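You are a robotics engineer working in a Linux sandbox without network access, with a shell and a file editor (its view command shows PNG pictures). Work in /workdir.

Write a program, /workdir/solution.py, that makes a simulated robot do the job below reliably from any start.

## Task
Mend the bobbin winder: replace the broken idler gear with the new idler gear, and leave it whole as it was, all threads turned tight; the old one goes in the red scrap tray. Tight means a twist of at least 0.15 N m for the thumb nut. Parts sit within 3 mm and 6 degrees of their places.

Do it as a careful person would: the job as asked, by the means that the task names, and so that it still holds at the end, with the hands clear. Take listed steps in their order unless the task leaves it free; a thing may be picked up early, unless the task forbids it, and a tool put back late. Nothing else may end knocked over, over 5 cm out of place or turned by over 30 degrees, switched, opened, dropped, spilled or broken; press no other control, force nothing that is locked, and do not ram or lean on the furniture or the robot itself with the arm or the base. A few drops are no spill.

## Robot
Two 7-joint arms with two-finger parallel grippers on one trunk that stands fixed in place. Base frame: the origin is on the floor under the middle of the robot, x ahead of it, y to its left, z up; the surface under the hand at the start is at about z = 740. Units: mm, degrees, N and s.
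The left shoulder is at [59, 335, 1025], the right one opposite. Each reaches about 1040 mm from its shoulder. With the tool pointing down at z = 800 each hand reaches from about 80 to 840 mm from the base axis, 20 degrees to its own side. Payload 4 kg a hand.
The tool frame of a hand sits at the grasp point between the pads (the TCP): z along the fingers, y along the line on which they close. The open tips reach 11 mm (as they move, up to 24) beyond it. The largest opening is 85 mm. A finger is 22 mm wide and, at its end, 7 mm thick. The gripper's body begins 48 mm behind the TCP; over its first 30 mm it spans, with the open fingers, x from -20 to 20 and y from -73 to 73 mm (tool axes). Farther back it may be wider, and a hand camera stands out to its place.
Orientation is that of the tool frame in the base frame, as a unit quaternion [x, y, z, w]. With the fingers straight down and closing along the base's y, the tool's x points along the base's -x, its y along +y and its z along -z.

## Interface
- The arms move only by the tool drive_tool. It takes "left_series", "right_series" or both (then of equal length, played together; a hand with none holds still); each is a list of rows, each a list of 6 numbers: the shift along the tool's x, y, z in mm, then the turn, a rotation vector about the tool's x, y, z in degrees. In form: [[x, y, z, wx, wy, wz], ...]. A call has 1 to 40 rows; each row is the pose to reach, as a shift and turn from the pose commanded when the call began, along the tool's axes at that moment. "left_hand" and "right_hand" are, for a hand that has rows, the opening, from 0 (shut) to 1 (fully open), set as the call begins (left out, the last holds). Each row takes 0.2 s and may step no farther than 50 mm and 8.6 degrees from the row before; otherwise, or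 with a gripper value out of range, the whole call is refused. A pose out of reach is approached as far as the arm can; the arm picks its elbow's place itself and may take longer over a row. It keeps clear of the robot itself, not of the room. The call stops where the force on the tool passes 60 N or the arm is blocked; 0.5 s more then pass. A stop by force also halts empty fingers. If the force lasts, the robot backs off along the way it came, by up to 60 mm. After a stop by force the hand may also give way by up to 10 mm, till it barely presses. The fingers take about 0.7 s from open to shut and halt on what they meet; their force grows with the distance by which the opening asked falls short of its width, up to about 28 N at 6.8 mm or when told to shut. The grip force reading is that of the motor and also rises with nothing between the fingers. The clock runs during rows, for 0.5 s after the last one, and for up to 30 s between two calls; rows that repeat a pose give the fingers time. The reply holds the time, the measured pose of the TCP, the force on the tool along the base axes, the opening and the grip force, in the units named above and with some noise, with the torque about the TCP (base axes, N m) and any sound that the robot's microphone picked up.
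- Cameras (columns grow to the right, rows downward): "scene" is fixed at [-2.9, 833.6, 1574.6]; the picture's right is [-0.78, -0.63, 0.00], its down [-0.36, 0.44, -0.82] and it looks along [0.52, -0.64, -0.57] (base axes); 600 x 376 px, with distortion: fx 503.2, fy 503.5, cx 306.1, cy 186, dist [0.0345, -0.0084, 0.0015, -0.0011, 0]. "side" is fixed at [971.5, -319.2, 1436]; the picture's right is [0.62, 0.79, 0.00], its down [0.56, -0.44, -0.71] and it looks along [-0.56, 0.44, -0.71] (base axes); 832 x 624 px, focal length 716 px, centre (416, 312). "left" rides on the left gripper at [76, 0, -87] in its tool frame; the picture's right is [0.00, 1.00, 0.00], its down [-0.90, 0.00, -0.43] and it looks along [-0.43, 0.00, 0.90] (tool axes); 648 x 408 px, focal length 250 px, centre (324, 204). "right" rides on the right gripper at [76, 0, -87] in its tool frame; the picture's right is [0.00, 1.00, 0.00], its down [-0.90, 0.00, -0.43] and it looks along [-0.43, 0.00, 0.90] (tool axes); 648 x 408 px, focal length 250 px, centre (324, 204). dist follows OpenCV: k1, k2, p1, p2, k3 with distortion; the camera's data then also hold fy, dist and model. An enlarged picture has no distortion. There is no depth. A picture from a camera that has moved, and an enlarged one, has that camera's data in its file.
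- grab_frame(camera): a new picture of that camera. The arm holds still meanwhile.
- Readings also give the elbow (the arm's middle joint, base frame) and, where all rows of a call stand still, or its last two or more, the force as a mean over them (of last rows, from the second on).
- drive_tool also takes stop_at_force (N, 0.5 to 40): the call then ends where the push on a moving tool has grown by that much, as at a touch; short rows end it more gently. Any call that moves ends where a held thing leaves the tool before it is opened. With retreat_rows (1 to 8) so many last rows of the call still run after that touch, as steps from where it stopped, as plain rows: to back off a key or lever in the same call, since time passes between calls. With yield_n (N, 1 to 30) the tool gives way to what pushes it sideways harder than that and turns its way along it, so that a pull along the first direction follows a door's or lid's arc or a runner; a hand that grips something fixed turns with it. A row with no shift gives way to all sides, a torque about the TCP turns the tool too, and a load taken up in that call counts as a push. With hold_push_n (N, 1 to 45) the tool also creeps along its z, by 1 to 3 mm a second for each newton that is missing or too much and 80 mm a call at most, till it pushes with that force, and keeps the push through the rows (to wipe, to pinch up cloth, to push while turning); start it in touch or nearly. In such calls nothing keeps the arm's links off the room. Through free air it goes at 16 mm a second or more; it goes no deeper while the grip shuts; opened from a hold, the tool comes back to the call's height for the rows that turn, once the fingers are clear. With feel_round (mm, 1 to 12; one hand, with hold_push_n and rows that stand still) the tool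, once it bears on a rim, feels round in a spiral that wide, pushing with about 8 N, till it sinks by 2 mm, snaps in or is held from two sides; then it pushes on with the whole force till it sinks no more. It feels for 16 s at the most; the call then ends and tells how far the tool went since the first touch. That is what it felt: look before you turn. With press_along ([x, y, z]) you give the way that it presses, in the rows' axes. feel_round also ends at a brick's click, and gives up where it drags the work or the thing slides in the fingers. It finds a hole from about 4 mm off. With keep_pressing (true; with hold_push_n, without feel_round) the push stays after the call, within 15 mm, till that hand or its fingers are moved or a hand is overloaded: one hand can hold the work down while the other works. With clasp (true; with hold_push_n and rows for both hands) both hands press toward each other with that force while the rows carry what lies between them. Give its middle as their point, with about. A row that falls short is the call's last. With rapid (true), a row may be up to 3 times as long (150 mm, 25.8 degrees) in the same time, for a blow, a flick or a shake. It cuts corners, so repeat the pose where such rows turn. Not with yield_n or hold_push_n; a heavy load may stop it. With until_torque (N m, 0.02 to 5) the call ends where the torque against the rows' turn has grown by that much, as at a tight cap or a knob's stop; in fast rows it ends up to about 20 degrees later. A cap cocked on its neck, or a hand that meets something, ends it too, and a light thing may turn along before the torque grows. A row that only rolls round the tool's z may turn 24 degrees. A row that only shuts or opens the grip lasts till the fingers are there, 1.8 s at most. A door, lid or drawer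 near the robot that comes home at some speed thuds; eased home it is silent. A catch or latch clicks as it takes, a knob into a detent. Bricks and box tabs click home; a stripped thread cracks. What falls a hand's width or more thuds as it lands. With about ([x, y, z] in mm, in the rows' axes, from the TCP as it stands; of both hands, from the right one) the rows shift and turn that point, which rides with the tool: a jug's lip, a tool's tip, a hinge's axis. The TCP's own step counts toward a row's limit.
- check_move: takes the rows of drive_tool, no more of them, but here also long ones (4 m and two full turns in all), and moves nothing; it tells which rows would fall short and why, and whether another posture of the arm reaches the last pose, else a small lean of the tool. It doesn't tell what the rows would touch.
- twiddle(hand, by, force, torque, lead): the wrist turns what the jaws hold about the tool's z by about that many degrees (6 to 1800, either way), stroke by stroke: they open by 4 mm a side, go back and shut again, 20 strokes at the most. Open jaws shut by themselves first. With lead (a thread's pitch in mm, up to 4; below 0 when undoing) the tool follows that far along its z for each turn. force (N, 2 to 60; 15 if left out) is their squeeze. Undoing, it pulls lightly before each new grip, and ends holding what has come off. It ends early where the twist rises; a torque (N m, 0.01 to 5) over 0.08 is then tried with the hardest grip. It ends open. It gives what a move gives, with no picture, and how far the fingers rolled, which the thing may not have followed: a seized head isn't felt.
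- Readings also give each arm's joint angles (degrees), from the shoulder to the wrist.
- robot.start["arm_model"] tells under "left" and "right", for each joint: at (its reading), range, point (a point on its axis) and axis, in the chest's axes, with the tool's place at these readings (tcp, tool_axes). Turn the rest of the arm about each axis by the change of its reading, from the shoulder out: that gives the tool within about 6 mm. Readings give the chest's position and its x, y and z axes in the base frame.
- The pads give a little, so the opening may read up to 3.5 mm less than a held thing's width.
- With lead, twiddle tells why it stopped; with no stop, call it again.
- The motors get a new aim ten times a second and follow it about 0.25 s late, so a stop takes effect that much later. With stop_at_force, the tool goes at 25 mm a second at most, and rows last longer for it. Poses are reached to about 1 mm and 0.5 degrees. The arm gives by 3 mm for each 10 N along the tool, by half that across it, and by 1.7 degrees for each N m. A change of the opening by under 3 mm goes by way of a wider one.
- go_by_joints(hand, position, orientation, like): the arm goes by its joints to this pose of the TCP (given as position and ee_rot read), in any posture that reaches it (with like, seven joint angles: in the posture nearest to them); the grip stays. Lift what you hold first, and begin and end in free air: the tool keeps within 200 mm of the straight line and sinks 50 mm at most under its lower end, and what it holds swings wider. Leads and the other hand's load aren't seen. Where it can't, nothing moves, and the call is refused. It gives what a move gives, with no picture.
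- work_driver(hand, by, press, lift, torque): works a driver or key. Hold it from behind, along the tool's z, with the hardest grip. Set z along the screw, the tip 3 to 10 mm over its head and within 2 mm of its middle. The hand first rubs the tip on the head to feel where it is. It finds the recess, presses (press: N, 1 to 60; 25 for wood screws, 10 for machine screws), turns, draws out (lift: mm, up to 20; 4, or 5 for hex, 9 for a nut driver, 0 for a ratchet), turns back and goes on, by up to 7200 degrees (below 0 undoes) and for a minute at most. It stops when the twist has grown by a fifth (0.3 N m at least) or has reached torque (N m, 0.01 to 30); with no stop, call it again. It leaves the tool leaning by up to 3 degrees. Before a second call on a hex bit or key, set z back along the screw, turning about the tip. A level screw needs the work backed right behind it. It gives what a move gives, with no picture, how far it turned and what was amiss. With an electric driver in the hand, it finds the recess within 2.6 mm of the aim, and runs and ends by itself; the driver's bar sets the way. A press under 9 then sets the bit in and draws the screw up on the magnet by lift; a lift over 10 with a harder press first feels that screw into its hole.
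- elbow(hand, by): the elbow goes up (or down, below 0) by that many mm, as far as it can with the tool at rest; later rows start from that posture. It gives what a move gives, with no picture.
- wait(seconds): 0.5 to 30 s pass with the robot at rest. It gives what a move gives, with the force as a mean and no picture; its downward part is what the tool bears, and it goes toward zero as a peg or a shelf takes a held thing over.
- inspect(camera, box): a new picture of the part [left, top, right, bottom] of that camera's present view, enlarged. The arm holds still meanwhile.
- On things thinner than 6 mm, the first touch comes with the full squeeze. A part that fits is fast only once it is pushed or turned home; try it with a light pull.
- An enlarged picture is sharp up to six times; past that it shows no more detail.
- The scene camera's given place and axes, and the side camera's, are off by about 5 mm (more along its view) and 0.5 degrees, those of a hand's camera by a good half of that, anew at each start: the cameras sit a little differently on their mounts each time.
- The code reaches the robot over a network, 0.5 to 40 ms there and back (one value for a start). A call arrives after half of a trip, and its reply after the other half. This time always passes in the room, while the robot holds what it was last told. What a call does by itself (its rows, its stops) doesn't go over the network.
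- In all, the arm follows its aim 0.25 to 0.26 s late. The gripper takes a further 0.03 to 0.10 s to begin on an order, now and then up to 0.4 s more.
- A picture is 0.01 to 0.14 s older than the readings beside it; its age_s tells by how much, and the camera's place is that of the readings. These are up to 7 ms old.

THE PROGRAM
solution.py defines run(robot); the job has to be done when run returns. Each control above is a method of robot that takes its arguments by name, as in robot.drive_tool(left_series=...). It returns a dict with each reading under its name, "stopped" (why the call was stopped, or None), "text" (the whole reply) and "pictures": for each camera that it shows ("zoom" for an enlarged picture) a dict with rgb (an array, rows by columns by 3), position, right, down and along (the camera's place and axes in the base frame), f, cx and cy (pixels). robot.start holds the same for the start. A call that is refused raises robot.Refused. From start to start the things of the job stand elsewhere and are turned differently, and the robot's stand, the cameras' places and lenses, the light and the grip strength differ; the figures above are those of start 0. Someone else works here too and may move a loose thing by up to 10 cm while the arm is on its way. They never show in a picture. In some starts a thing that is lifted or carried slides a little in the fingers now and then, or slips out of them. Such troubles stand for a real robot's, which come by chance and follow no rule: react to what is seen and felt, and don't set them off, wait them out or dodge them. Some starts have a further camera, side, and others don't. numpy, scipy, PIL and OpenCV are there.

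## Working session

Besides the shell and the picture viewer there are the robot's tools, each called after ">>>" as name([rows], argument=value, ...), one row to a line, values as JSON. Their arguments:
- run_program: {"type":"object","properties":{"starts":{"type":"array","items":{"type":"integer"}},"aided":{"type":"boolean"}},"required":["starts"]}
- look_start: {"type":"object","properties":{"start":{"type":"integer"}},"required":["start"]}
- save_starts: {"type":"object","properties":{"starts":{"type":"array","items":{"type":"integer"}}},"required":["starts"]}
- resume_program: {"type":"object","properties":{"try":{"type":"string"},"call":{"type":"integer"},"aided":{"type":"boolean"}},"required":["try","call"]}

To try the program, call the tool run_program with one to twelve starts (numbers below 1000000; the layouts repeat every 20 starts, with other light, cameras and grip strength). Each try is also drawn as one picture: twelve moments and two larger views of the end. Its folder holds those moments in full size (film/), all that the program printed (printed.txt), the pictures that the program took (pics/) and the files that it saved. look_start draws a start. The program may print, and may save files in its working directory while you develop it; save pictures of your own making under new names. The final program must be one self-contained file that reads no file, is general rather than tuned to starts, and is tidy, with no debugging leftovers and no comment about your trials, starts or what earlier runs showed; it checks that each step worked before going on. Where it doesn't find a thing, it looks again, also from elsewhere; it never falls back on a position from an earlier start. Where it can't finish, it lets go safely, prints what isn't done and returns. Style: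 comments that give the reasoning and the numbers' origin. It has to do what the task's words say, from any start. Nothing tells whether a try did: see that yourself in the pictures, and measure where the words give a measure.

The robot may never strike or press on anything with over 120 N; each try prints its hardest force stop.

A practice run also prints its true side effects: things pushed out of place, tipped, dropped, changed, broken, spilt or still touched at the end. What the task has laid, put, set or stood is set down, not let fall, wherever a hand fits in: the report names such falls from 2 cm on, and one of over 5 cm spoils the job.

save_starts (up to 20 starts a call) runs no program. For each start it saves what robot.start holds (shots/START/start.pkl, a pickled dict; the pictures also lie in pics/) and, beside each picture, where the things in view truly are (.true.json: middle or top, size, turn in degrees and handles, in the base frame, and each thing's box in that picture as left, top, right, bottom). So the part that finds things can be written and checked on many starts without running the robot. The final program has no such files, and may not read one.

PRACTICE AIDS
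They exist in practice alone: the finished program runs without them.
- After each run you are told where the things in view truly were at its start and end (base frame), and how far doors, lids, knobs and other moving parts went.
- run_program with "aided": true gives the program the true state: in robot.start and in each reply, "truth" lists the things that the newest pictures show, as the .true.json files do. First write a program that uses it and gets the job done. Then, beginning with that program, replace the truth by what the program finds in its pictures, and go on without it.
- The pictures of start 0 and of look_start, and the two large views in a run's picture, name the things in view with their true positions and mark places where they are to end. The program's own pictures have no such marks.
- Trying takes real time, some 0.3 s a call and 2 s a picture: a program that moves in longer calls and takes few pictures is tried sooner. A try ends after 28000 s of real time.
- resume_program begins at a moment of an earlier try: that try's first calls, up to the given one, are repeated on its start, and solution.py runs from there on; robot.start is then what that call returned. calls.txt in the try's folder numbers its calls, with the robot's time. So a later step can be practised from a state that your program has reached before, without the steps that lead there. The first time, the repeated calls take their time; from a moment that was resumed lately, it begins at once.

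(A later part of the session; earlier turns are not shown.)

View /tmp/c.png

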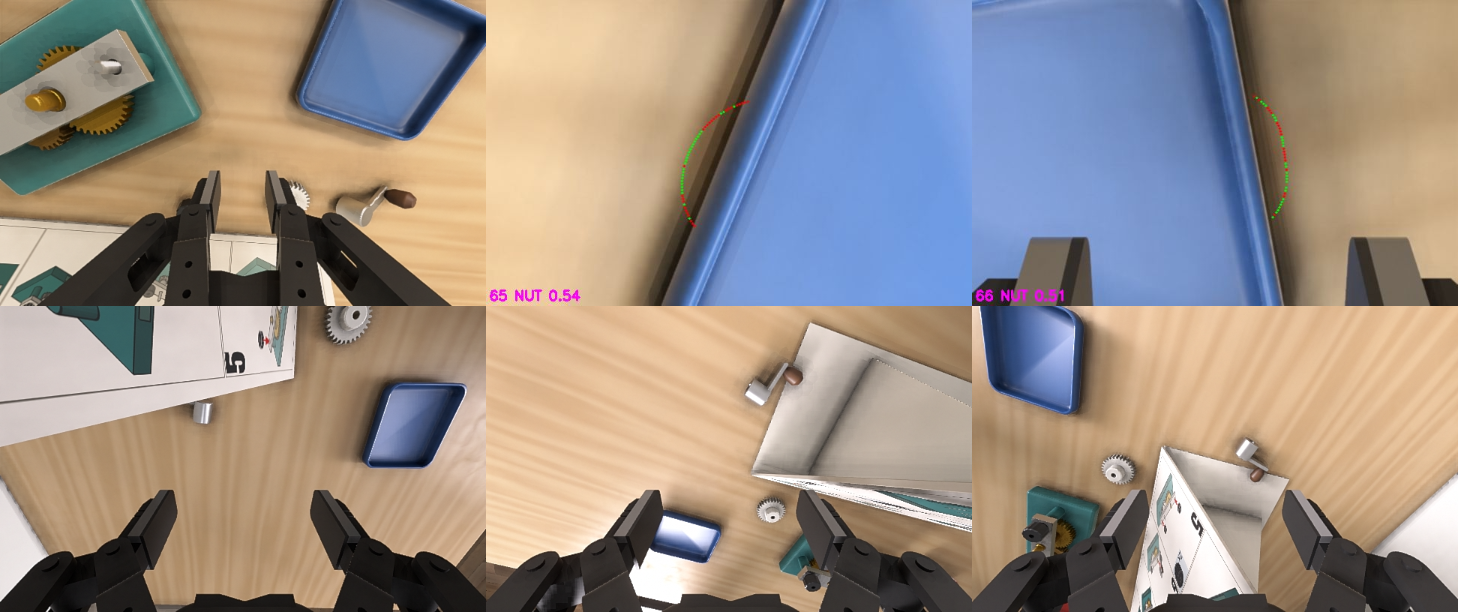

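```bash
cd /workdir && wc src/*.py && cat src/d_bench.py
```

```text
   254   1452  10503 src/a_shapes.py
   269   1894  14971 src/b_vision.py
   131    693   5993 src/c_arm.py
   504   3692  28140 src/d_bench.py
   686   4121  35617 src/e_job.py
    66    625   5281 src/z_dev.py
  1910  12477 100505 total


# ---------------------------------------------------------------- the things on the table

# The table seen from above, in cells of 2 mm.
CELL, CORNER = 2., np.array([0., -600.])
CELLS = (grid(np.arange(550), np.arange(750)) * CELL + CORNER).reshape(550, 750, 2)
# The fingers open by this much more than what they grip: 4.5 mm on each side.
GAP = 9
# At a greater slant the wrist would come within a hand's width of the table.
STEEPEST = 62
# Let go within this angle of its rest, a part's middle is still over its base, and it falls upright.
RIGHTS_ITSELF = 35


def cells_of(points):
    return np.clip(np.round((points[..., :2] - CORNER) / CELL), 0, np.array(CELLS.shape[:2]) - 1).astype(np.int32)


def rested(pose, shape, height):
    """The pose, moved up or down till the shape's lowest point is at that height."""
    return shift(z=height - apply(pose, shape.points)[:, 2].min()) @ pose


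def strain(slant):
    """What a slant of the hand costs, in the degrees by which a part may lie off upright to spare it."""
    return slant ** 2 / 120 + 20 * np.maximum(slant - STEEPEST, 0)


class Thing:
    """Something to keep track of. Its pose is kept relative to what carries it.

    Each kind has a shape, and an area: the mm2 of its colour that show from above.
    """

    period = 180      # the turn after which it looks the same
    sure = .5         # the share of its outline that has to be found
    rest = np.eye(4)  # how it lies on a flat surface

    def __init__(self, name, colour):
        self.name, self.colour = name, colour
        self.carrier = self.local = None
        self.astray = False

    @property
    def bulk(self):
        """What of it stands in the hand's way."""
        return self.shape

    @property
    def pose(self):
        """Where it is, or was last known to be if it is astray; None till it is first found."""
        if self.carrier is None:
            return self.local
        return None if self.carrier.pose is None else self.carrier.pose @ self.local

    def put(self, pose, carrier=None):
        self.carrier, self.astray = carrier, False
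        self.local = pose if carrier is None else inv(carrier.pose) @ pose

    def twists(self, pose):
        """A pose, then the same turned by up to 6.4 degrees: half the pitch of a gear's teeth."""
        return [moved_to(turn(z=angle) @ pose, pose[:3, 3])
                for angle in (0, 3.2, -3.2, 6.4, -6.4) if abs(angle) < self.period / 2]


class Bed(Thing):
    shape, area = BED, 12000


class Tray(Thing):
    shape, bulk, area = TRAY, HOLLOW, 9800


class Part(Thing):
    """A part of the winder, with its seat on the bed. Each kind has these besides:

    pin: the top of what it slides onto; yaw: the tool's on the bed when it holds the part there;
    tips: the height over its underside down to which the fingers reach;
    handles: middle and width of what it can be held by, the usual one first;
    mark: middle and radius of the patch of colour by which it is searched for after a fall;
    slack: how far off along the part's own axes that patch's middle may be seen;
    stable: the attitudes in which it comes to rest on a flat surface;
    lies: the attitudes in which it may be let go on the table, on its way to lying upright.
    """

    lies = [turn(y=angle) @ turn(z=spin) for angle, spin in grid(range(0, 91, 10), range(0, 360, 15))]

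    def __init__(self, name, colour, seat):
        super().__init__(name, colour)
        self.seat, self.mark_colour, self.rough = seat, colour, self.shape
        self.colours = [colour]
        self.round = self.period < 180
        self.width = self.handles[0][1]
        self.open = self.width + GAP
        # The room to leave under it when it is carried, in case it slides and tips in the fingers.
        self.sag = 13 + .15 * self.shape.radius
        # Whether it has left its seat yet, and whether the hand has it in other than the usual way.
        self.taken = self.awkward = False
        self.regrips = 0

    def attitudes(self):
        """Ways in which it may have come to lie; a round part's differ only by their axis."""
        ways = Rotation.random(150 if self.round else 1200, random_state=0)
        return [turn(*way) for way in ways.as_rotvec(degrees=True)]

    def twins(self, pose):
        """A pose and those that its outline is easily mistaken for."""
        return [pose]

    def off_rest(self, pose):
        return angle_between(pose[2, :3], self.rest[2, :3])

    def levelled(self, pose):
        """A pose, tipped to lie at rest."""
        return moved_to(turn(z=heading(pose)) @ self.rest, pose[:3, 3])

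    def usual_grip(self, yaw, lean=0., higher=0.):
        """The tool's pose on the part. A lean dips one corner of the 22 mm wide fingertips."""
        tips = self.tips + higher + 11 * abs(math.sin(math.radians(lean)))
        return downward((0, 0, tips), yaw, lean) @ shift(z=-fingertips(self.width))

    def usual_grips(self):
        """Those by which it can go on its pin, as (cost, pose): deep and upright is best."""
        options = grid(range(0, 360, 10) if self.round else (self.yaw,), span(24, 8), (0, 3, 6, 9))
        grips = [(2 * abs(lean) + 8 * higher, self.usual_grip(yaw, lean, higher)) for yaw, lean, higher in options]
        return [(cost, grip) for cost, grip in grips if grip[2, 3] - fingertips(self.width) < self.handles[0][0][2] + 2]

    def other_grips(self, lie, middle, width):
        """All grips across a handle of the part lying so, costed by how well it could be laid down from them."""
        grips = []
        for yaw, lean in grid(range(0, 360, 15), range(-170, 181, 10)):
            centred = downward(middle, yaw, lean)
            steep = slant(lie @ centred)
            if steep > STEEPEST:
                continue
            for aside, depth in grid((0, -5, 5), (7, 3)):
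                grip = centred @ shift(aside, 0, depth - fingertips(width))
                x, y, z = apply(inv(grip), self.shape.skin).T
                # Nothing wider than the handle may come between the pads, and nothing at all up by the links.
                reach = fingertips(width) + 1 - z
                if not ((abs(x) < 12) & (reach > 0) & (abs(y) > width / 2 + 1.5) | (abs(x) < 21) & (reach > 42)).any():
                    cost = abs(aside) - 2 * depth + strain(steep) + self.landings(grip, width + GAP).min()
                    grips.append((cost, grip))
        return grips

    def next_grip(self, lie):
        """The tool's pose and the width for the best grip, once the part has been let go so on a bare table."""
        floor = apply(lie, self.shape.points)[:, 2].min()
        if self.off_rest(lie) > RIGHTS_ITSELF:
            grips = [(cost, lie @ grip, width) for middle, width in self.handles
                     for cost, grip in self.other_grips(lie, middle, width)]
            for _, pose, width in sorted(grips, key=lambda option: option[0]):
                if apply(pose, hand_points(width + GAP))[:, 2].min() > floor:
                    return pose, width
        return rested(self.levelled(lie), self.shape, floor) @ self.usual_grip(self.yaw), self.width

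    def landings(self, grip, opening):
        """What each of its lies costs from a grip: for being off upright, for a fall and for the hand's slant."""
        ups = np.array(self.lies)[:, 2, :3]
        hand = apply(grip, np.vstack([hand_shape(round(opening)).points, HOUSING.points]))
        fall = np.maximum((self.shape.points @ ups.T).min(0) + .5 - (hand @ ups.T).min(0), 0)
        return angle_between(ups, self.rest[2, :3]) + 8 * fall + strain(angle_between(ups, -grip[:3, 2]))


class Crank(Part):
    """Its hub is gripped with the knob away from the camera. Laid down, it tips onto the end of its arm."""

    shape, area, period, sure, rest = CRANK, 600, 360, .45, turn(x=31.7)
    pin, yaw, tips = 65, 270, 5
    handles, mark = (((0, 0, 11), 22), ((0, -36, 40), 16)), ((0, -36, 36), 8)
    slack, stable = (3, 3, 3), [rest, turn(y=90), turn(y=-90), turn(x=152), turn(x=-152)]
    lies = [turn(x=angle) for angle in (31.7, 24, 16, 8, 0)] + [turn(y=90), turn(y=-90)]

    def __init__(self):
        super().__init__('crank', 'pale', shift(DRIVE, 0, 56))
        self.mark_colour, self.colours = 'brown', ['brown', 'pale', 'dark']


class Plate(Part):
    shape, area, period = PLATE, 4400, 360
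    pin, yaw, tips = 72, 180, -8
    handles, mark = [((x, 0, 4), 26) for x in (0, 45, -45)], ((0, 0, 4), 13)
    slack, stable = (78, 3, 6), [turn(), turn(x=90)]
    lies = [turn(y=angle) for angle in (0, 7, -7)]

    def __init__(self):
        super().__init__('bridge plate', 'pale', shift(-1, 0, 46))
        self.rough = ROUGH_PLATE

    def attitudes(self):
        """It is too long to stand up, and the same from below."""
        return [turn(z=yaw) @ turn(y=pitch) @ turn(x=roll)
                for yaw, pitch, roll in grid(range(0, 180, 6), span(24, 8), span(50, 25))]

    def twins(self, pose):
        return [pose, pose @ turn(z=180)]


class Nut(Part):
    shape, area, period = NUT, 550, 3
    pin, yaw, tips = 66, 270, 1.5
    handles, mark = (((0, 0, 9), 23),), ((0, 0, 9), 11)
    slack, stable = (6, 6, 6), [turn(x=angle) for angle in (0, 90, 180)]
    strokes = 0  # how many it has been screwed on by

    def twins(self, pose):
        return [pose, pose @ shift(z=18.9) @ turn(x=180)]


class Gear(Part):
    shape, area, period = GEAR, 1400, TOOTH
    pin, yaw, tips = 39.5, 180, 11
    handles, mark = (((0, 0, 16), 22), ((0, 0, 5), 44)), ((0, 0, 8), 16)
    slack, stable = (15, 15, 12), [turn(x=angle) for angle in (0, 90, 131, 180)]

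    def __init__(self, name, colour, sure):
        super().__init__(name, colour, shift(PIN, 0, BED_TOP))
        self.sure, self.rough = sure, ROUGH_GEAR

    def twins(self, pose):
        return [way @ turn(z=TOOTH * k / 4) for way in (pose, pose @ shift(z=10) @ turn(x=180)) for k in range(4)]


class Bench:
    """What is where, and how to find it in a picture."""

    def __init__(self, arm, camera):
        self.arm, self.camera = arm, camera
        # The rough height that the task gives, till it is felt.
        self.table = 740.
        # The leaflet as a solid, and its height in each cell.
        self.leaflet, self.slope = None, np.zeros(CELLS.shape[:2], np.float32)
        self.bed, self.tray, self.dish = Bed('winder', 'teal'), Tray('red tray', 'red'), Tray('blue dish', 'blue')
        self.crank, self.plate = Crank(), Plate()
        self.nuts = [Nut('thumb nut', 'dark', shift(x, 0, 54)) for x in STUDS]
        # The broken gear lacks some teeth, so less of its outline can be found.
        self.old, self.new = Gear('broken gear', 'orange', .35), Gear('new gear', 'pale', .45)
        self.things = [self.bed, self.tray, self.dish, self.crank, self.plate, *self.nuts, self.old, self.new]
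        for part in (self.crank, self.plate, *self.nuts, self.old):
            part.carrier, part.local = self.bed, part.seat

    def known(self, *but):
        return [thing for thing in self.things if thing not in but and thing.pose is not None and not thing.astray]

    def laden(self, thing):
        """A thing's shape with the parts that it carries, which hide some of its outline."""
        riders = [Solid(apply(part.local, solid.points)) for part in self.things if part.carrier is thing
                  for solid in part.shape.solids]
        return Shape(thing.shape.solids + riders, thing.shape.rims) if riders else thing.shape

    def others(self, thing):
        return [(other.shape, other.pose) for other in self.known(thing) if other.carrier is not thing]

    def heights(self, margin, *but):
        """How high things stand in each cell or within the margin of it; held things left out."""
        bodies = [apply(thing.pose, solid.points) for thing in self.known(*but) if thing.carrier is not self.arm
                  for solid in thing.bulk.solids]
        top = np.zeros_like(self.slope)
        for body in sorted(bodies, key=lambda points: points[:, 2].max()):
            cv2.fillConvexPoly(top, cv2.convexHull(cells_of(body)[:, ::-1].copy()), body[:, 2].max() - self.table)
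        kernel = np.ones((2 * round(margin / CELL) + 1,) * 2, np.uint8)
        return cv2.dilate(np.maximum(top, self.slope), kernel) + self.table

    def from_above(self, view, mask, height):
        """A mask of a picture, laid out in cells as if all it shows were at that height."""
        pixels, _ = view.project(np.dstack([CELLS, np.full(CELLS.shape[:2], self.table + height)]))
        return view.sample(mask.astype(np.float32), np.clip(pixels, -9, 9999)) > .5

    def explained(self, view, things):
        """The pixels of some things. A part may lie on the bed's slab or in a tray, so these stay open to view."""
        return view.covered([(thing.pose, solid) for thing in things
                             for solid in thing.shape.solids[0 if isinstance(thing, Part) else 1:]])

    def map_leaflet(self, views):
        """Find the leaflet by its front edge: the near side of the biggest white patch in some views."""
        white = np.any([self.from_above(view, view.colour('pale') & ~self.explained(view, self.known()), 0)
                        for view in views], 0)
        # It stands at the back; white things behind the camera are walls.
        white[CELLS[..., 0] < views[0].pose[0, 3] + 100] = False
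        # The fingers may cut a corner off, so patches within 40 mm of each other are joined.
        _, labels = cv2.connectedComponents(cv2.dilate(white.astype(np.uint8), np.ones((21, 21), np.uint8)))
        sheet = white & (labels == np.bincount(labels[white], minlength=1).argmax())
        if sheet.sum() * CELL ** 2 < 12000:
            return
        near = CELLS[sheet.argmax(0), np.arange(sheet.shape[1])][sheet.any(0)]
        yaws = np.radians(span(24, .5))
        depths = near @ [np.cos(yaws), np.sin(yaws)]
        in_line = np.array([abs(depths - depth) < 1.5 * CELL for depth in depths])
        # The wall behind it may show as a longer line, so the nearer one is favoured.
        merit = np.minimum(in_line.sum(1), LEAFLET_WIDTH / CELL) - near[:, :1] / 4
        point, yaw = np.unravel_index(merit.argmax(), merit.shape)
        x, y = near[in_line[point, :, yaw]].T
        line = np.polyfit(y, x, 1)
        y = near[abs(np.polyval(line, near[:, 1]) - near[:, 0]) < 3 * CELL, 1][[0, -1]]
        pose = shift(np.polyval(line, y.mean()), y.mean(), self.table) @ turn(z=-math.degrees(math.atan(line[0])))
        # What isn't seen of its width may lie on either side.
        half = LEAFLET_WIDTH / 2 + abs(LEAFLET_WIDTH - np.ptp(y) * math.hypot(1, line[0])) / 2
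        self.leaflet = Solid(apply(pose, [(depth, side, z) for depth, z in LEAFLET_SIDE for side in (-half, half)]))
        depth, side = np.moveaxis((CELLS - pose[:2, 3]) @ pose[:2, :2], 2, 0)
        self.slope = (np.interp(depth, *LEAFLET_SIDE[:2].T) * (abs(side) < half)).astype(np.float32)
        DEV.note('leaflet', DEV.pose(pose @ shift(96.5)), 'half', half); DEV.truth('leaflet')  #DEV

    def coloured(self, view, colour):
        """The pixels of a colour, without those of the leaflet, on which every part is drawn."""
        mask = view.colour(colour)
        return mask if self.leaflet is None else mask & ~view.screened(self.leaflet, 8)

    def blobs(self, thing, view):
        """Where there are patches of a thing's colour and about its size, the likeliest first."""
        others = [other for other in self.known(thing) if other.carrier is not thing]
        patch = self.from_above(view, self.coloured(view, thing.colour) & ~self.explained(view, others), 12)
        # The hands reach 840 mm from the base's axis; what lies well beyond is no part of the job.
        patch &= norm(CELLS, axis=2) < 900
        # The plate cuts the bed's colour in two, so patches near each other are joined.
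        reach = np.ones((2 * round(thing.shape.radius / 8 / CELL) + 1,) * 2, np.uint8)
        count, labels = cv2.connectedComponents(cv2.dilate(patch.astype(np.uint8), reach))
        share = np.bincount(labels[patch], minlength=count) * CELL ** 2 / thing.area
        likely = sorted(np.flatnonzero((share > .2) & (share < 3)), key=lambda label: abs(math.log(share[label])))
        return [CELLS[patch & (labels == label)].mean(0) for label in likely[:4]]

    def support(self, place, thing):
        """What a thing would lie on at a place (None for the table), and at what height."""
        for other, half, height in ((self.bed, (95, 48), BED_TOP), (self.tray, (50, 40), TRAY_FLOOR),
                                    (self.dish, (50, 40), TRAY_FLOOR)):
            if other in self.known(thing) and (abs(apply(inv(other.pose), (*place, 0))[:2]) < half).all():
                return other, self.table + height
        return None, self.table

    def look_at(self, shape, pose, slack):
        """An enlarged picture of a shape and that many mm round it."""
        points = apply(pose, shape.points)
        return self.camera.look((points[::3, None] + grid((-slack, slack), (-slack, slack), (0,))).reshape(-1, 3))

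    def spot(self, thing, view):
        """Look closer at each patch of a thing's colour till its outline fits. True if it does."""
        gap = np.clip(thing.shape.radius / 30, .6, 3)
        shifts = grid(span(12.5 * gap, gap), span(12.5 * gap, gap), (0,))
        # The bed is needed before the camera's mount is known, and may then look 4 mm too long or short.
        freedom, reaches = (UNSCALED, WIDE) if thing is self.bed else (FAR_OFF, NEAR)
        for place in self.blobs(thing, view):
            carrier, height = self.support(place, thing)
            centred = thing.rest @ shift(*-thing.shape.middle)
            guesses = [rested(shift(*place) @ turn(z=yaw) @ centred, thing.shape, height)
                       for yaw in np.arange(0, thing.period, 3.3)]
            size = thing.shape.radius + 12.5 * gap
            close = self.camera.look(grid((-size, size), (-size, size), (0,)) + (*place, height + 10))
            pose, share = locate(close, self.laden(thing), guesses, shifts, freedom, self.others(thing), reaches=reaches)
            if share > thing.sure:
                pose = rested(pose, thing.shape, height)
                if thing is self.bed:
                    pose = self.right_way_round(close, pose)
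                thing.put(pose, carrier)
                return True
        return False

    def right_way_round(self, view, pose):
        """The bed's outline fits both ways; the big drive gear covers the teal at one end only."""
        if self.bed.pose is not None:
            return pose @ turn(z=180 * (abs(heading(inv(self.bed.pose) @ pose)) > 90))
        teal = view.colour('teal').astype(np.float32)
        face = np.vstack([ring(radius, 32, DRIVE) for radius in (20, 24)])
        face = face[face[:, 0] < DRIVE - 5]

        def bare(way):
            return view.sample(teal, view.project(apply(way, face))[0][None]).mean()
        DEV.note('   brass', bare(pose), bare(pose @ turn(z=180)))  #DEV
        return min((pose, pose @ turn(z=180)), key=bare)

    def likeness(self, part, colour, view):
        """1 for each pixel of a colour, but less where something else of that colour is known to be."""
        # The bed's steel and brass pass for pale and orange. The part may well lie on such a thing.
        similar = [other for other in self.known(part)
                   if other.colour == colour or other is self.bed and colour in ('pale', 'orange')]
        return (self.coloured(view, colour) * (1 - .6 * self.explained(view, similar))).astype(np.float32)

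    def marks(self, part, views, near):
        """Places round a point on which the views agree as a patch like the part's mark, the likeliest first."""
        step, radius = 3., part.mark[1]
        sides = span(240, step) + near[0], span(240, step) + near[1], np.arange(-18, 100, step) + self.table
        cells, seen = grid(*sides).reshape(len(sides[0]), -1, 3), []
        for view in views:
            pixels = np.clip(view.project(cells)[0], -9, 9999)
            seen.append(view.sample(self.likeness(part, part.mark_colour, view), pixels))
        # One view may miss it, behind the fingers or the winder.
        seen = np.sort(seen, 0)
        agreed = (.7 * seen[-2] + .3 * seen[0]).reshape([len(side) for side in sides])
        patch = gaussian_filter(agreed, .6 * radius / step) - gaussian_filter(agreed, 1.5 * radius / step)
        cells = cells.reshape(*patch.shape, 3)
        peaks = (patch == maximum_filter(patch, int(2 * radius / step) + 1)) & (patch > .03)
        # What falls seldom rolls farther than 150 mm.
        places = cells[peaks][np.argsort(-patch[peaks] / (1 + (norm(cells[peaks] - near, axis=1) / 150) ** 2))]
        return [place for place in places if self.slope[tuple(cells_of(place))] < place[2] - self.table < 85]

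    def tumbled(self, part, views, place):
        """Fit a part that may lie any way up to views of its mark at a place. True if it fits."""
        others, floor = self.others(part), self.support(place[:2], part)[1]
        patches = [sum(self.likeness(part, colour, view) for colour in part.colours) for view in views]
        patches = [cv2.GaussianBlur(patch - .4, (0, 0), 2) / part.area for patch in patches]
        at_mark, middle = inv(shift(*part.mark[0])), shift(*part.shape.middle)
        landmarks, random = np.array([(0, 0, 0), (0, 0, 22), part.handles[-1][0]]), np.random.default_rng(0)

        def search(poses, free):
            """From coarse to fine: keep the best few distinct poses, and try small turns of each next."""
            for shape, gap, slack, keep, spread in (
                    (part.rough, 3, part.slack, 8 + 16 * free, 7), (part.rough, 1.6, np.divide(part.slack, 5), 6, 3),
                    (part.shape, .8, (1.6,) * 3, 6, 1.5), (part.shape, .5, (0,) * 3, 6, 0)):
                shifts, best = grid(*(span(max(reach, gap), gap) for reach in slack)), []
                blur = 1.8 if part.round and gap > 1 else .6 * gap
                votes = [vote(views, shape, pose, shifts @ pose[:3, :3].T * (1, 1, free), [], blur, patches)
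                         for pose in poses]
                for _, pose in sorted(votes, key=lambda found: -found[0]):
                    if len(best) < keep and all(abs(apply(pose, landmarks) - apply(other, landmarks)).max() > 2 * gap
                                                for other in best):
                        best.append(pose)
                poses = best + [moved_to(turn(*random.normal(0, spread, 3) * (free, free, 1)) @ pose,
                                         apply(pose, part.shape.middle)) @ inv(middle)
                                for pose in best for _ in range(5 + 4 * free)]
                if gap == 1.6:
                    poses = [twin for pose in poses for twin in part.twins(pose)]
                if not free:
                    poses = [rested(pose, part.shape, floor) for pose in poses]
            return [refine(views, part.shape, pose, TUMBLED if free else LYING, others) for pose in best]

        # Most often it lies flat, so such a fit is given a start of 0.05.
        lying = [rested(shift(*place) @ turn(z=yaw) @ way @ at_mark, part.shape, floor)
                 for way in part.stable for yaw in range(0, 360, 8)]
        fits = [(pose, share + .05) for pose, share in search(lying, False)]
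        fits += search([shift(*place) @ way @ at_mark for way in part.attitudes()], True)
        fits = sorted((fit for fit in fits if self.possible(part, fit[0])), key=lambda fit: -fit[1])
        DEV.tumbled(self, part, views, place, fits)  #DEV
        if not fits or fits[0][1] < part.sure - .08:
            return False
        pose = fits[0][0]
        carrier, height = self.support(pose[:2, 3], part)
        if part.off_rest(pose) < 5:
            pose = part.levelled(pose)
            if apart(pose, rested(pose, part.shape, height)) < 2.5:
                pose = rested(pose, part.shape, height)
        part.put(pose, carrier)
        return True

    def possible(self, part, pose):
        """Whether a pose keeps a part out of the table, the bed's slab and the other parts."""
        points = apply(pose, part.shape.skin)
        # A loose part may have been knocked away by the fall, so only twins count: it is not to be taken for one.
        bodies = [(self.bed.pose, BED.solids[0])] + [(other.pose, other.shape.solids[0]) for other in self.known(part)
                                                     if other.shape is part.shape]
        depths = [-solid.outside(apply(inv(place), points)).max(1).min() for place, solid in bodies]
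        return points[:, 2].min() > self.table - 3 and max(depths) < 3.5

    def check(self, thing):
        """Measure a thing anew if it is near where it was. True if it is."""
        # A long thing that has slid along its length still half fits where it was, so it is sought farther off.
        reach = np.clip(thing.shape.radius / 4, 6, 24)
        shifts = grid(span(reach, reach / 11), span(reach, reach / 11), (0,))
        pose, share = locate(self.look_at(thing.shape, thing.pose, 10), self.laden(thing), thing.twists(thing.pose),
                             shifts, RESTING, self.others(thing))
        if share > thing.sure:
            thing.put(pose, thing.carrier)
        return share > thing.sure

    def height_on_pin(self, part):
        """How far over its seat a part stands on its pin, as seen; None if it isn't there."""
        seat = self.bed.pose @ part.seat
        view = self.look_at(part.shape, seat, 8)
        # The holes leave a part some 0.4 mm of play on its pin.
        pose, share = locate(view, part.shape, part.twists(seat), grid((0,), (0,), np.arange(-1, 14, .7)),
                             (.3, .3, 5, 0, 0, 5), self.others(part))
        if share < part.sure:
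            return None
        part.put(pose, self.bed)
        return pose[2, 3] - seat[2, 3]

    def measure_grip(self, part):
        """Measure how a part sits in the fingers that have just shut on it.

        One picture hardly tells a shift along the line of sight, but the part's height is known.
        """
        view, axes = self.look_at(part.shape, part.pose, 6), self.arm.pose[:3, :3]
        pose, share = locate(view, part.shape, part.twists(part.pose), grid(span(3, .5), span(1, .5), (0,)) @ axes.T,
                             (2, 1, .1, .1, .2, 5), [], axes)
        DEV.note('   gripped at', part.name, 'share', share, 'change', as_row(inv(self.arm.pose) @ pose @ inv(part.local)), 'local', DEV.pose(inv(self.arm.pose) @ pose)); DEV.truth(part.name.split()[-1])  #DEV
        if share > part.sure:
            part.put(pose, self.arm)

    def has_slid(self, part):
        """Whether a part has slid in the fingers; if so its new place there is measured.

        Between flat pads it can only shift along the tool's x and z and turn about its y.
        """
        view, tool = self.look_at(part.shape, part.pose, 12), self.arm.pose
        axes, pads = tool[:3, :3], tool @ shift(z=fingertips(self.arm.opening) - 6)
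        _, before = refine([view], part.shape, part.pose, (.3, .3, .3, .3, .5, 1), [], axes, reaches=(.6, .4))
        guesses = [pads @ turn(y=angle) @ inv(pads) @ part.pose for angle in sorted(span(24, 4), key=abs)]
        shifts = grid(span(6, .75), (0,), np.arange(-2, 16, .75)) @ axes.T
        pose, share = locate(view, part.shape, guesses, shifts, (1, .3, 3, .3, 3, 1), [], axes)
        (old, scale), (new, _) = (view.project(apply(way, part.shape.points)) for way in (part.pose, pose))
        DEV.note('   in hand', part.name, 'moved', (norm(new - old, axis=1) * scale).max(), 'before', before, 'share', share, 'change', as_row(inv(pads) @ pose @ inv(part.pose) @ pads)); DEV.truth(part.name.split()[-1])  #DEV
        # A fit scatters along the line of sight, so only what moves in the picture counts.
        slid = share > max(part.sure, before + .1) and (norm(new - old, axis=1) * scale).max() > 1.8
        if slid:
            part.put(pose, self.arm)
        return slid
```

```bash
cd /workdir && cat src/b_vision.py
```

```text
# ---------------------------------------------------------------- seeing

# The hand camera's nominal place on the tool, from the robot's description.
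MOUNT = shift(76.2, 0, -87.5) @ turn(y=-25.5) @ turn(z=90)
# The table's wood, the grey card for the white balance.
WOOD = np.array([215., 184., 147.])
# Weights of red, green and blue by which a solid outdoes what is round it, and the least that
# it scores by them. With the tint 'any', a step of either sign in any colour counts as an edge.
TINTS = {'teal': (np.array([-1., 1., 0.]), 6), 'dark': (np.full(3, -1 / 3), -125)}
# How far (mm and degrees, one sigma) a fit may shift and turn a thing that lies still.
RESTING = (10, 10, 0, 0, 0, 10)
# From far off its height is left a little free, since the camera's is known to 3 mm only.
FAR_OFF, UNSCALED = (10, 10, 1, 0, 0, 10), (10, 10, 4, 0, 0, 10)
LYING, TUMBLED = (3, 3, .3, 1, 1, 8), (3, 3, 3, 8, 8, 8)
FIXED = (0,) * 6
# How far from an outline (mm) its edges are sought, in each round of a fit.
NEAR, WIDE = (1.5, 1.5, 1, .6, .4), (4, 4, 3, 2, 1.5, 1, .6, .4)


class View:
    """One picture of the hand camera, and what the hand hid in it."""

    def __init__(self, picture, camera, opening):
        self.camera = camera
        self.image = cv2.GaussianBlur((picture['rgb'] * camera.gains).astype(np.float32), (0, 0), .7)
        self.size = np.array(self.image.shape[1::-1])
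        axes = np.array([picture['right'], picture['down'], picture['along']]).T
        self.given = shift(*picture['position'])
        self.given[:3, :3] = Rotation.from_matrix(axes).as_matrix()
        self.tool = self.given @ inv(MOUNT)
        self.hand = hand_shape(round(opening))
        self.opening, self.raw = opening, picture  #DEV
        # cx and cy count from the picture's corner, array indices from the first pixel's middle.
        self.f, self.centre = picture['f'], np.array([picture['cx'], picture['cy']]) - .5
        self.fields = {}

    @property
    def pose(self):
        return self.given @ self.camera.error

    def project(self, points):
        """Pixels of points, and the mm that a pixel covers at each."""
        seen = apply(inv(self.pose), points)
        scale = np.maximum(seen[..., 2], 1.) / self.f
        return self.centre + seen[..., :2] / scale[..., None], scale

    def sample(self, image, pixels):
        pixels = pixels.astype(np.float32)
        return cv2.remap(image, pixels[..., 0], pixels[..., 1], cv2.INTER_LINEAR)

    def shows(self, points, others):
        """Which points are in the picture and not behind the hand or one of the others."""
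        pixels, _ = self.project(points)
        shown = ((pixels > 4) & (pixels < self.size - 5)).all(1)
        for shape, pose in [(self.hand, self.tool), *others]:
            shown[shown] = ~self.hidden(shape, pose, points[shown], .5)
        return shown

    def hidden(self, shape, pose, points, grown):
        back = inv(pose)
        eye, points = apply(back, self.pose[:3, 3]), apply(back, points)
        rays = (points - eye) / norm(points - eye, axis=1, keepdims=True)
        near = norm(np.cross(rays, shape.middle - eye), axis=1) < shape.radius + 1
        hidden = np.zeros(len(points), bool)
        if near.any():
            hidden[near] = np.any([solid.hides(eye, points[near], grown) for solid in shape.solids], 0)
        return hidden

    def outline(self, shape, pose, others):
        """Points on the shape's visible edges, their outward normals in the picture, their tints."""
        loops, eye = [], apply(inv(pose), self.pose[:3, 3])
        for solid in shape.solids:
            if solid.tint:
                corners = apply(pose, solid.showing(eye))
                hull = cv2.convexHull(self.project(corners)[0].astype(np.float32), returnPoints=False)
                loops.append((corners[hull[:, 0]], solid.tint))
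        loops += [(apply(pose, rim), 'any') for rim, facing in shape.rims if facing * (eye[2] - rim[0, 2]) > 0]
        points, normals, tints = [np.zeros((0, 3))], [np.zeros((0, 2))], []
        for corners, tint in loops:
            corners = np.vstack([corners, corners[:1]])
            sides = np.diff(self.project(corners)[0], axis=0)
            run = np.r_[0, np.cumsum(norm(sides, axis=1))]
            # A sample every 4 pixels, 300 on a loop at the most.
            at = np.linspace(0, run[-1], int(np.clip(run[-1] / 4, 8, 300)) + 2)[1:-1]
            along = sides[np.searchsorted(run, at) - 1]
            points.append(np.transpose([np.interp(at, run, axis) for axis in corners.T]))
            normals.append(along[:, ::-1] * [1, -1] / norm(along, axis=1, keepdims=True))
            tints += [tint] * len(at)
        points, normals, tints = np.vstack(points), np.vstack(normals), np.array(tints)
        keep = self.shows(points, others)
        keep[keep] = ~self.hidden(shape, pose, points[keep], -.4)
        return points[keep], normals[keep], tints[keep]

    def edges(self, points, normals, tints, reach):
        """How far out along each normal the likeliest edge lies (mm; nan if there is none)."""
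        pixels, scale = self.project(points)
        reach = max(reach / np.median(scale), 1.5)
        steps = span(reach + 3, .5)
        lines = pixels[:, None] + steps[:, None] * normals[:, None]
        across = normals[:, None, ::-1] * [1, -1]
        colours = sum(self.sample(self.image, lines + k * across) for k in (-1.5, 0, 1.5)) / 3
        change, inside, steps = colours[:, 2:-6] - colours[:, 6:-2], colours[:, :-10], steps[5:-5]
        strength = norm(change, axis=2) / math.sqrt(3)
        tinted = np.ones((len(points), len(steps)), bool)
        for name, (weights, least) in TINTS.items():
            strength[tints == name] = change[tints == name] @ weights
            tinted[tints == name] = inside[tints == name] @ weights > least
        before, here, after = strength[:, :-2], strength[:, 1:-1], strength[:, 2:]
        # Under 4 levels a step is grain. A near weak edge may beat a far strong one.
        merit = np.sqrt(np.abs(here)) * np.exp(-.5 * (steps / reach) ** 2)
        merit *= (here >= before) & (here > after) & (here > 4) & tinted
        best = np.arange(len(merit)), merit.argmax(1)
        bend = np.minimum(before[best] - 2 * here[best] + after[best], -1e-6)
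        offset = steps[best[1]] + .25 * (before[best] - after[best]) / bend
        return np.where(merit[best] > 0, offset * scale, np.nan)

    def directions(self, blur):
        """Cosine and sine of twice the edges' direction, fading to 0 where there is no edge."""
        if blur not in self.fields:
            smooth = cv2.GaussianBlur(self.image, (0, 0), blur)
            down, right = np.gradient(smooth * blur, axis=(0, 1))
            xx, yy, xy = (right * right).sum(2), (down * down).sum(2), (right * down).sum(2)
            self.fields[blur] = np.dstack([xx - yy, 2 * xy]) / (xx + yy + 60)[..., None]
        return self.fields[blur]

    def covered(self, bodies, border=2):
        """The pixels of some (pose, solid), and a border round them."""
        mask = np.zeros(self.image.shape[:2], np.uint8)
        for pose, solid in bodies:
            pixels = np.clip(self.project(apply(pose, solid.points))[0], -9999, 9999)
            hull = cv2.convexHull(pixels.round().astype(np.int32))
            cv2.fillConvexPoly(mask, hull, 1)
            cv2.polylines(mask, [hull], True, 1, 2 * border + 1)
        return mask > 0

    def screened(self, solid, grown):
        """The pixels of a solid so big that it may reach behind the camera, found ray by ray."""
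        pixels = grid(*(np.arange(1.5, side, 4) for side in self.size))
        ends = apply(self.pose, 2000 * np.c_[(pixels - self.centre) / self.f, np.ones(len(pixels))])
        mask = solid.hides(self.pose[:3, 3], ends, grown).reshape(len(np.unique(pixels[:, 0])), -1).T
        return cv2.resize(mask.astype(np.uint8), self.size.tolist()) > 0

    def colour(self, name):
        """The pixels of a colour class, by hue (degrees), saturation and brightness; the hand's left out."""
        hue, strong, bright = cv2.split(cv2.cvtColor(self.image, cv2.COLOR_RGB2HSV))
        bright = bright / np.percentile(bright, 70)
        mask = {'teal': (hue > 150) & (hue < 200) & (strong > .25) & (bright > .2),
                'blue': (hue > 200) & (hue < 250) & (strong > .22) & (bright > .2),
                'red': (abs(wrap(hue)) < 14) & (strong > .48) & (bright > .2),
                'brown': (hue > 13) & (hue < 27) & (strong > .25) & (bright > .15) & (bright < .75),
                'orange': (hue > 24) & (hue < 56) & (strong > .55) & (bright > .2),
                'pale': (strong < .16) & (bright > .6),
                'dark': (strong < .25) & (bright < .55)}[name]
        # Where two colours blur into each other there is a thin line of a third.
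        mask = cv2.morphologyEx(mask.astype(np.uint8), cv2.MORPH_OPEN, np.ones((3, 3), np.uint8)) > 0
        return mask & ~self.covered([(self.tool, solid) for solid in self.hand.solids])


def vote(views, shape, pose, shifts, others, blur, patches=()):
    """The shift of a pose that lays most of its outline along edges, and how well it does.

    The blur (mm) bridges the gap between one shift and the next. Patches are pictures, one for each
    view, of what a mm2 of the shape gains or loses by covering a place.
    """
    merit = np.zeros(len(shifts))
    for view in views:
        points, normals, _ = view.outline(shape, pose, others)
        if len(points) >= 12:
            every = len(points) // 150 + 1
            points, (across, down) = points[::every], normals[::every].T
            pixels, scale = view.project(points + shifts[:, None])
            field = view.sample(view.directions(max(1, round(blur / scale[0].mean()))), pixels)
            merit += (field[..., 0] * (across ** 2 - down ** 2) + field[..., 1] * 2 * across * down).mean(1)
    for view, patch in zip(views, patches):
        middle = apply(pose, shape.middle)
        (here, scale), (there, scales) = view.project(middle), view.project(middle + shifts)
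        every = max(1, round(3 / scale))
        inside = np.argwhere(view.covered([(pose, solid) for solid in shape.solids], 0)[::every, ::every])[:, ::-1]
        if len(inside):
            pixels = there[:, None] + (inside * every - here) * (scale / scales)[:, None, None]
            merit += view.sample(patch, pixels).sum(1) * (every * scale) ** 2
    return merit.max(), shift(*shifts[merit.argmax()]) @ pose


def refine(views, shape, start, freedom, others, axes=np.eye(3), mount=FIXED, reaches=NEAR):
    """Fit a pose to the edges by least squares, with the camera's mount if that is free.

    Returns the pose and the share of its outline that lies on an edge in the worst view.
    """
    camera, error = views[0].camera, views[0].camera.error
    pose, change = start, np.zeros(12)
    prior = np.diag(np.maximum(np.r_[freedom, mount], 1e-4) ** -2.)
    for reach in reaches:
        slopes, gaps, pixel, shares = [], [], [], []
        for view in views:
            points, normals, tints = view.outline(shape, pose, others)
            if len(points) < 12:
                return start, 0.
            gap, scale = view.edges(points, normals, tints, reach), view.project(points)[1]
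            shares.append(np.mean(np.abs(gap) < np.maximum(.35, .8 * scale)))
            seen = apply(inv(view.pose), points)
            pull = np.c_[normals, -(normals * seen[:, :2]).sum(1) / seen[:, 2]]
            world = pull @ view.pose[:3, :3].T
            slope = np.c_[world @ axes, np.radians(np.cross(points - pose[:3, 3], world) @ axes),
                          -pull, -np.radians(np.cross(seen, pull))]
            found = np.isfinite(gap)
            slopes.append(slope[found])
            gaps.append(gap[found])
            pixel.append(scale[found])
        slopes, gaps, pixel = np.vstack(slopes), np.concatenate(gaps), np.concatenate(pixel)
        step = np.zeros(12)
        for _ in range(4):
            # Neighbouring samples err alike, so each counts as good to 0.5 mm only.
            stray = (gaps - slopes @ step) / np.maximum(reach / 3, .4 * pixel)
            weighted = slopes.T / ((1 + stray ** 2) * np.maximum(.5, pixel) ** 2)
            step = np.linalg.solve(weighted @ slopes + prior, weighted @ gaps - prior @ change)
        change += step
        pose = moved_to(turn(*axes @ change[3:6]) @ start, start[:3, 3] + axes @ change[:3])
        if any(mount):
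            camera.error = error @ as_pose(change[6:])
    return pose, min(shares)


def locate(view, shape, guesses, shifts, freedom, others, axes=np.eye(3), reaches=NEAR):
    """The best fit of a shape near the guessed poses (the likeliest first), and its share of edges."""
    blur = .6 * norm(shifts[1] - shifts[0])
    votes = sorted((vote([view], shape, guess, shifts, others, blur) for guess in guesses), key=lambda v: -v[0])
    starts = [guesses[0]] + [pose for _, pose in votes[:3]]
    fits = [refine([view], shape, pose, freedom, others, axes, reaches=reaches) for pose in starts]
    best = max(fits, key=lambda fit: fit[1])
    DEV.fit(view, shape, guesses, shifts, freedom, others, axes, best)  #DEV
    return best


class Camera:
    """The left hand's camera, with the error of its mount and its white balance."""

    def __init__(self, robot, arm):
        self.robot, self.arm = robot, arm
        self.error, self.gains = np.eye(4), np.ones(3)
        # Kept for its lens data, to work out the box of an enlarged picture.
        self.wide = View(robot.start['pictures']['left'], self, FULL_OPENING)

    def balance(self):
        """Take out the colour cast. From high up the wood fills the picture's upper half; the hand is in the lower."""
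        rgb = self.robot.grab_frame(camera='left')['pictures']['left']['rgb']
        rows, columns = rgb.shape[:2]
        wood = np.median(rgb[rows // 5:rows // 2, columns // 6:-columns // 6].reshape(-1, 3), axis=0)
        self.gains = WOOD / np.maximum(wood, 1)

    def look(self, points=None):
        """A new picture: the whole view, or enlarged round some points."""
        if points is None:
            picture = self.robot.grab_frame(camera='left')['pictures']['left']
        else:
            self.wide.given = self.arm.pose @ MOUNT
            pixels, size = self.wide.project(points)[0], self.wide.size
            low, high = np.clip(pixels.min(0), 0, size), np.clip(pixels.max(0), 0, size)
            # Enlarging more than six times shows nothing new.
            half = size / 2 * np.clip(((high - low) / size).max(), 1 / 6, 1)
            middle = np.clip((low + high) / 2, half, size - half)
            box = [int(round(side)) for side in (*(middle - half), *(middle + half))]
            picture = self.robot.inspect(camera='left', box=box)['pictures']['zoom']
        view = View(picture, self, self.arm.opening)
        DEV.shot(view)  #DEV
        self.arm.believe(view.tool)
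        return view
```

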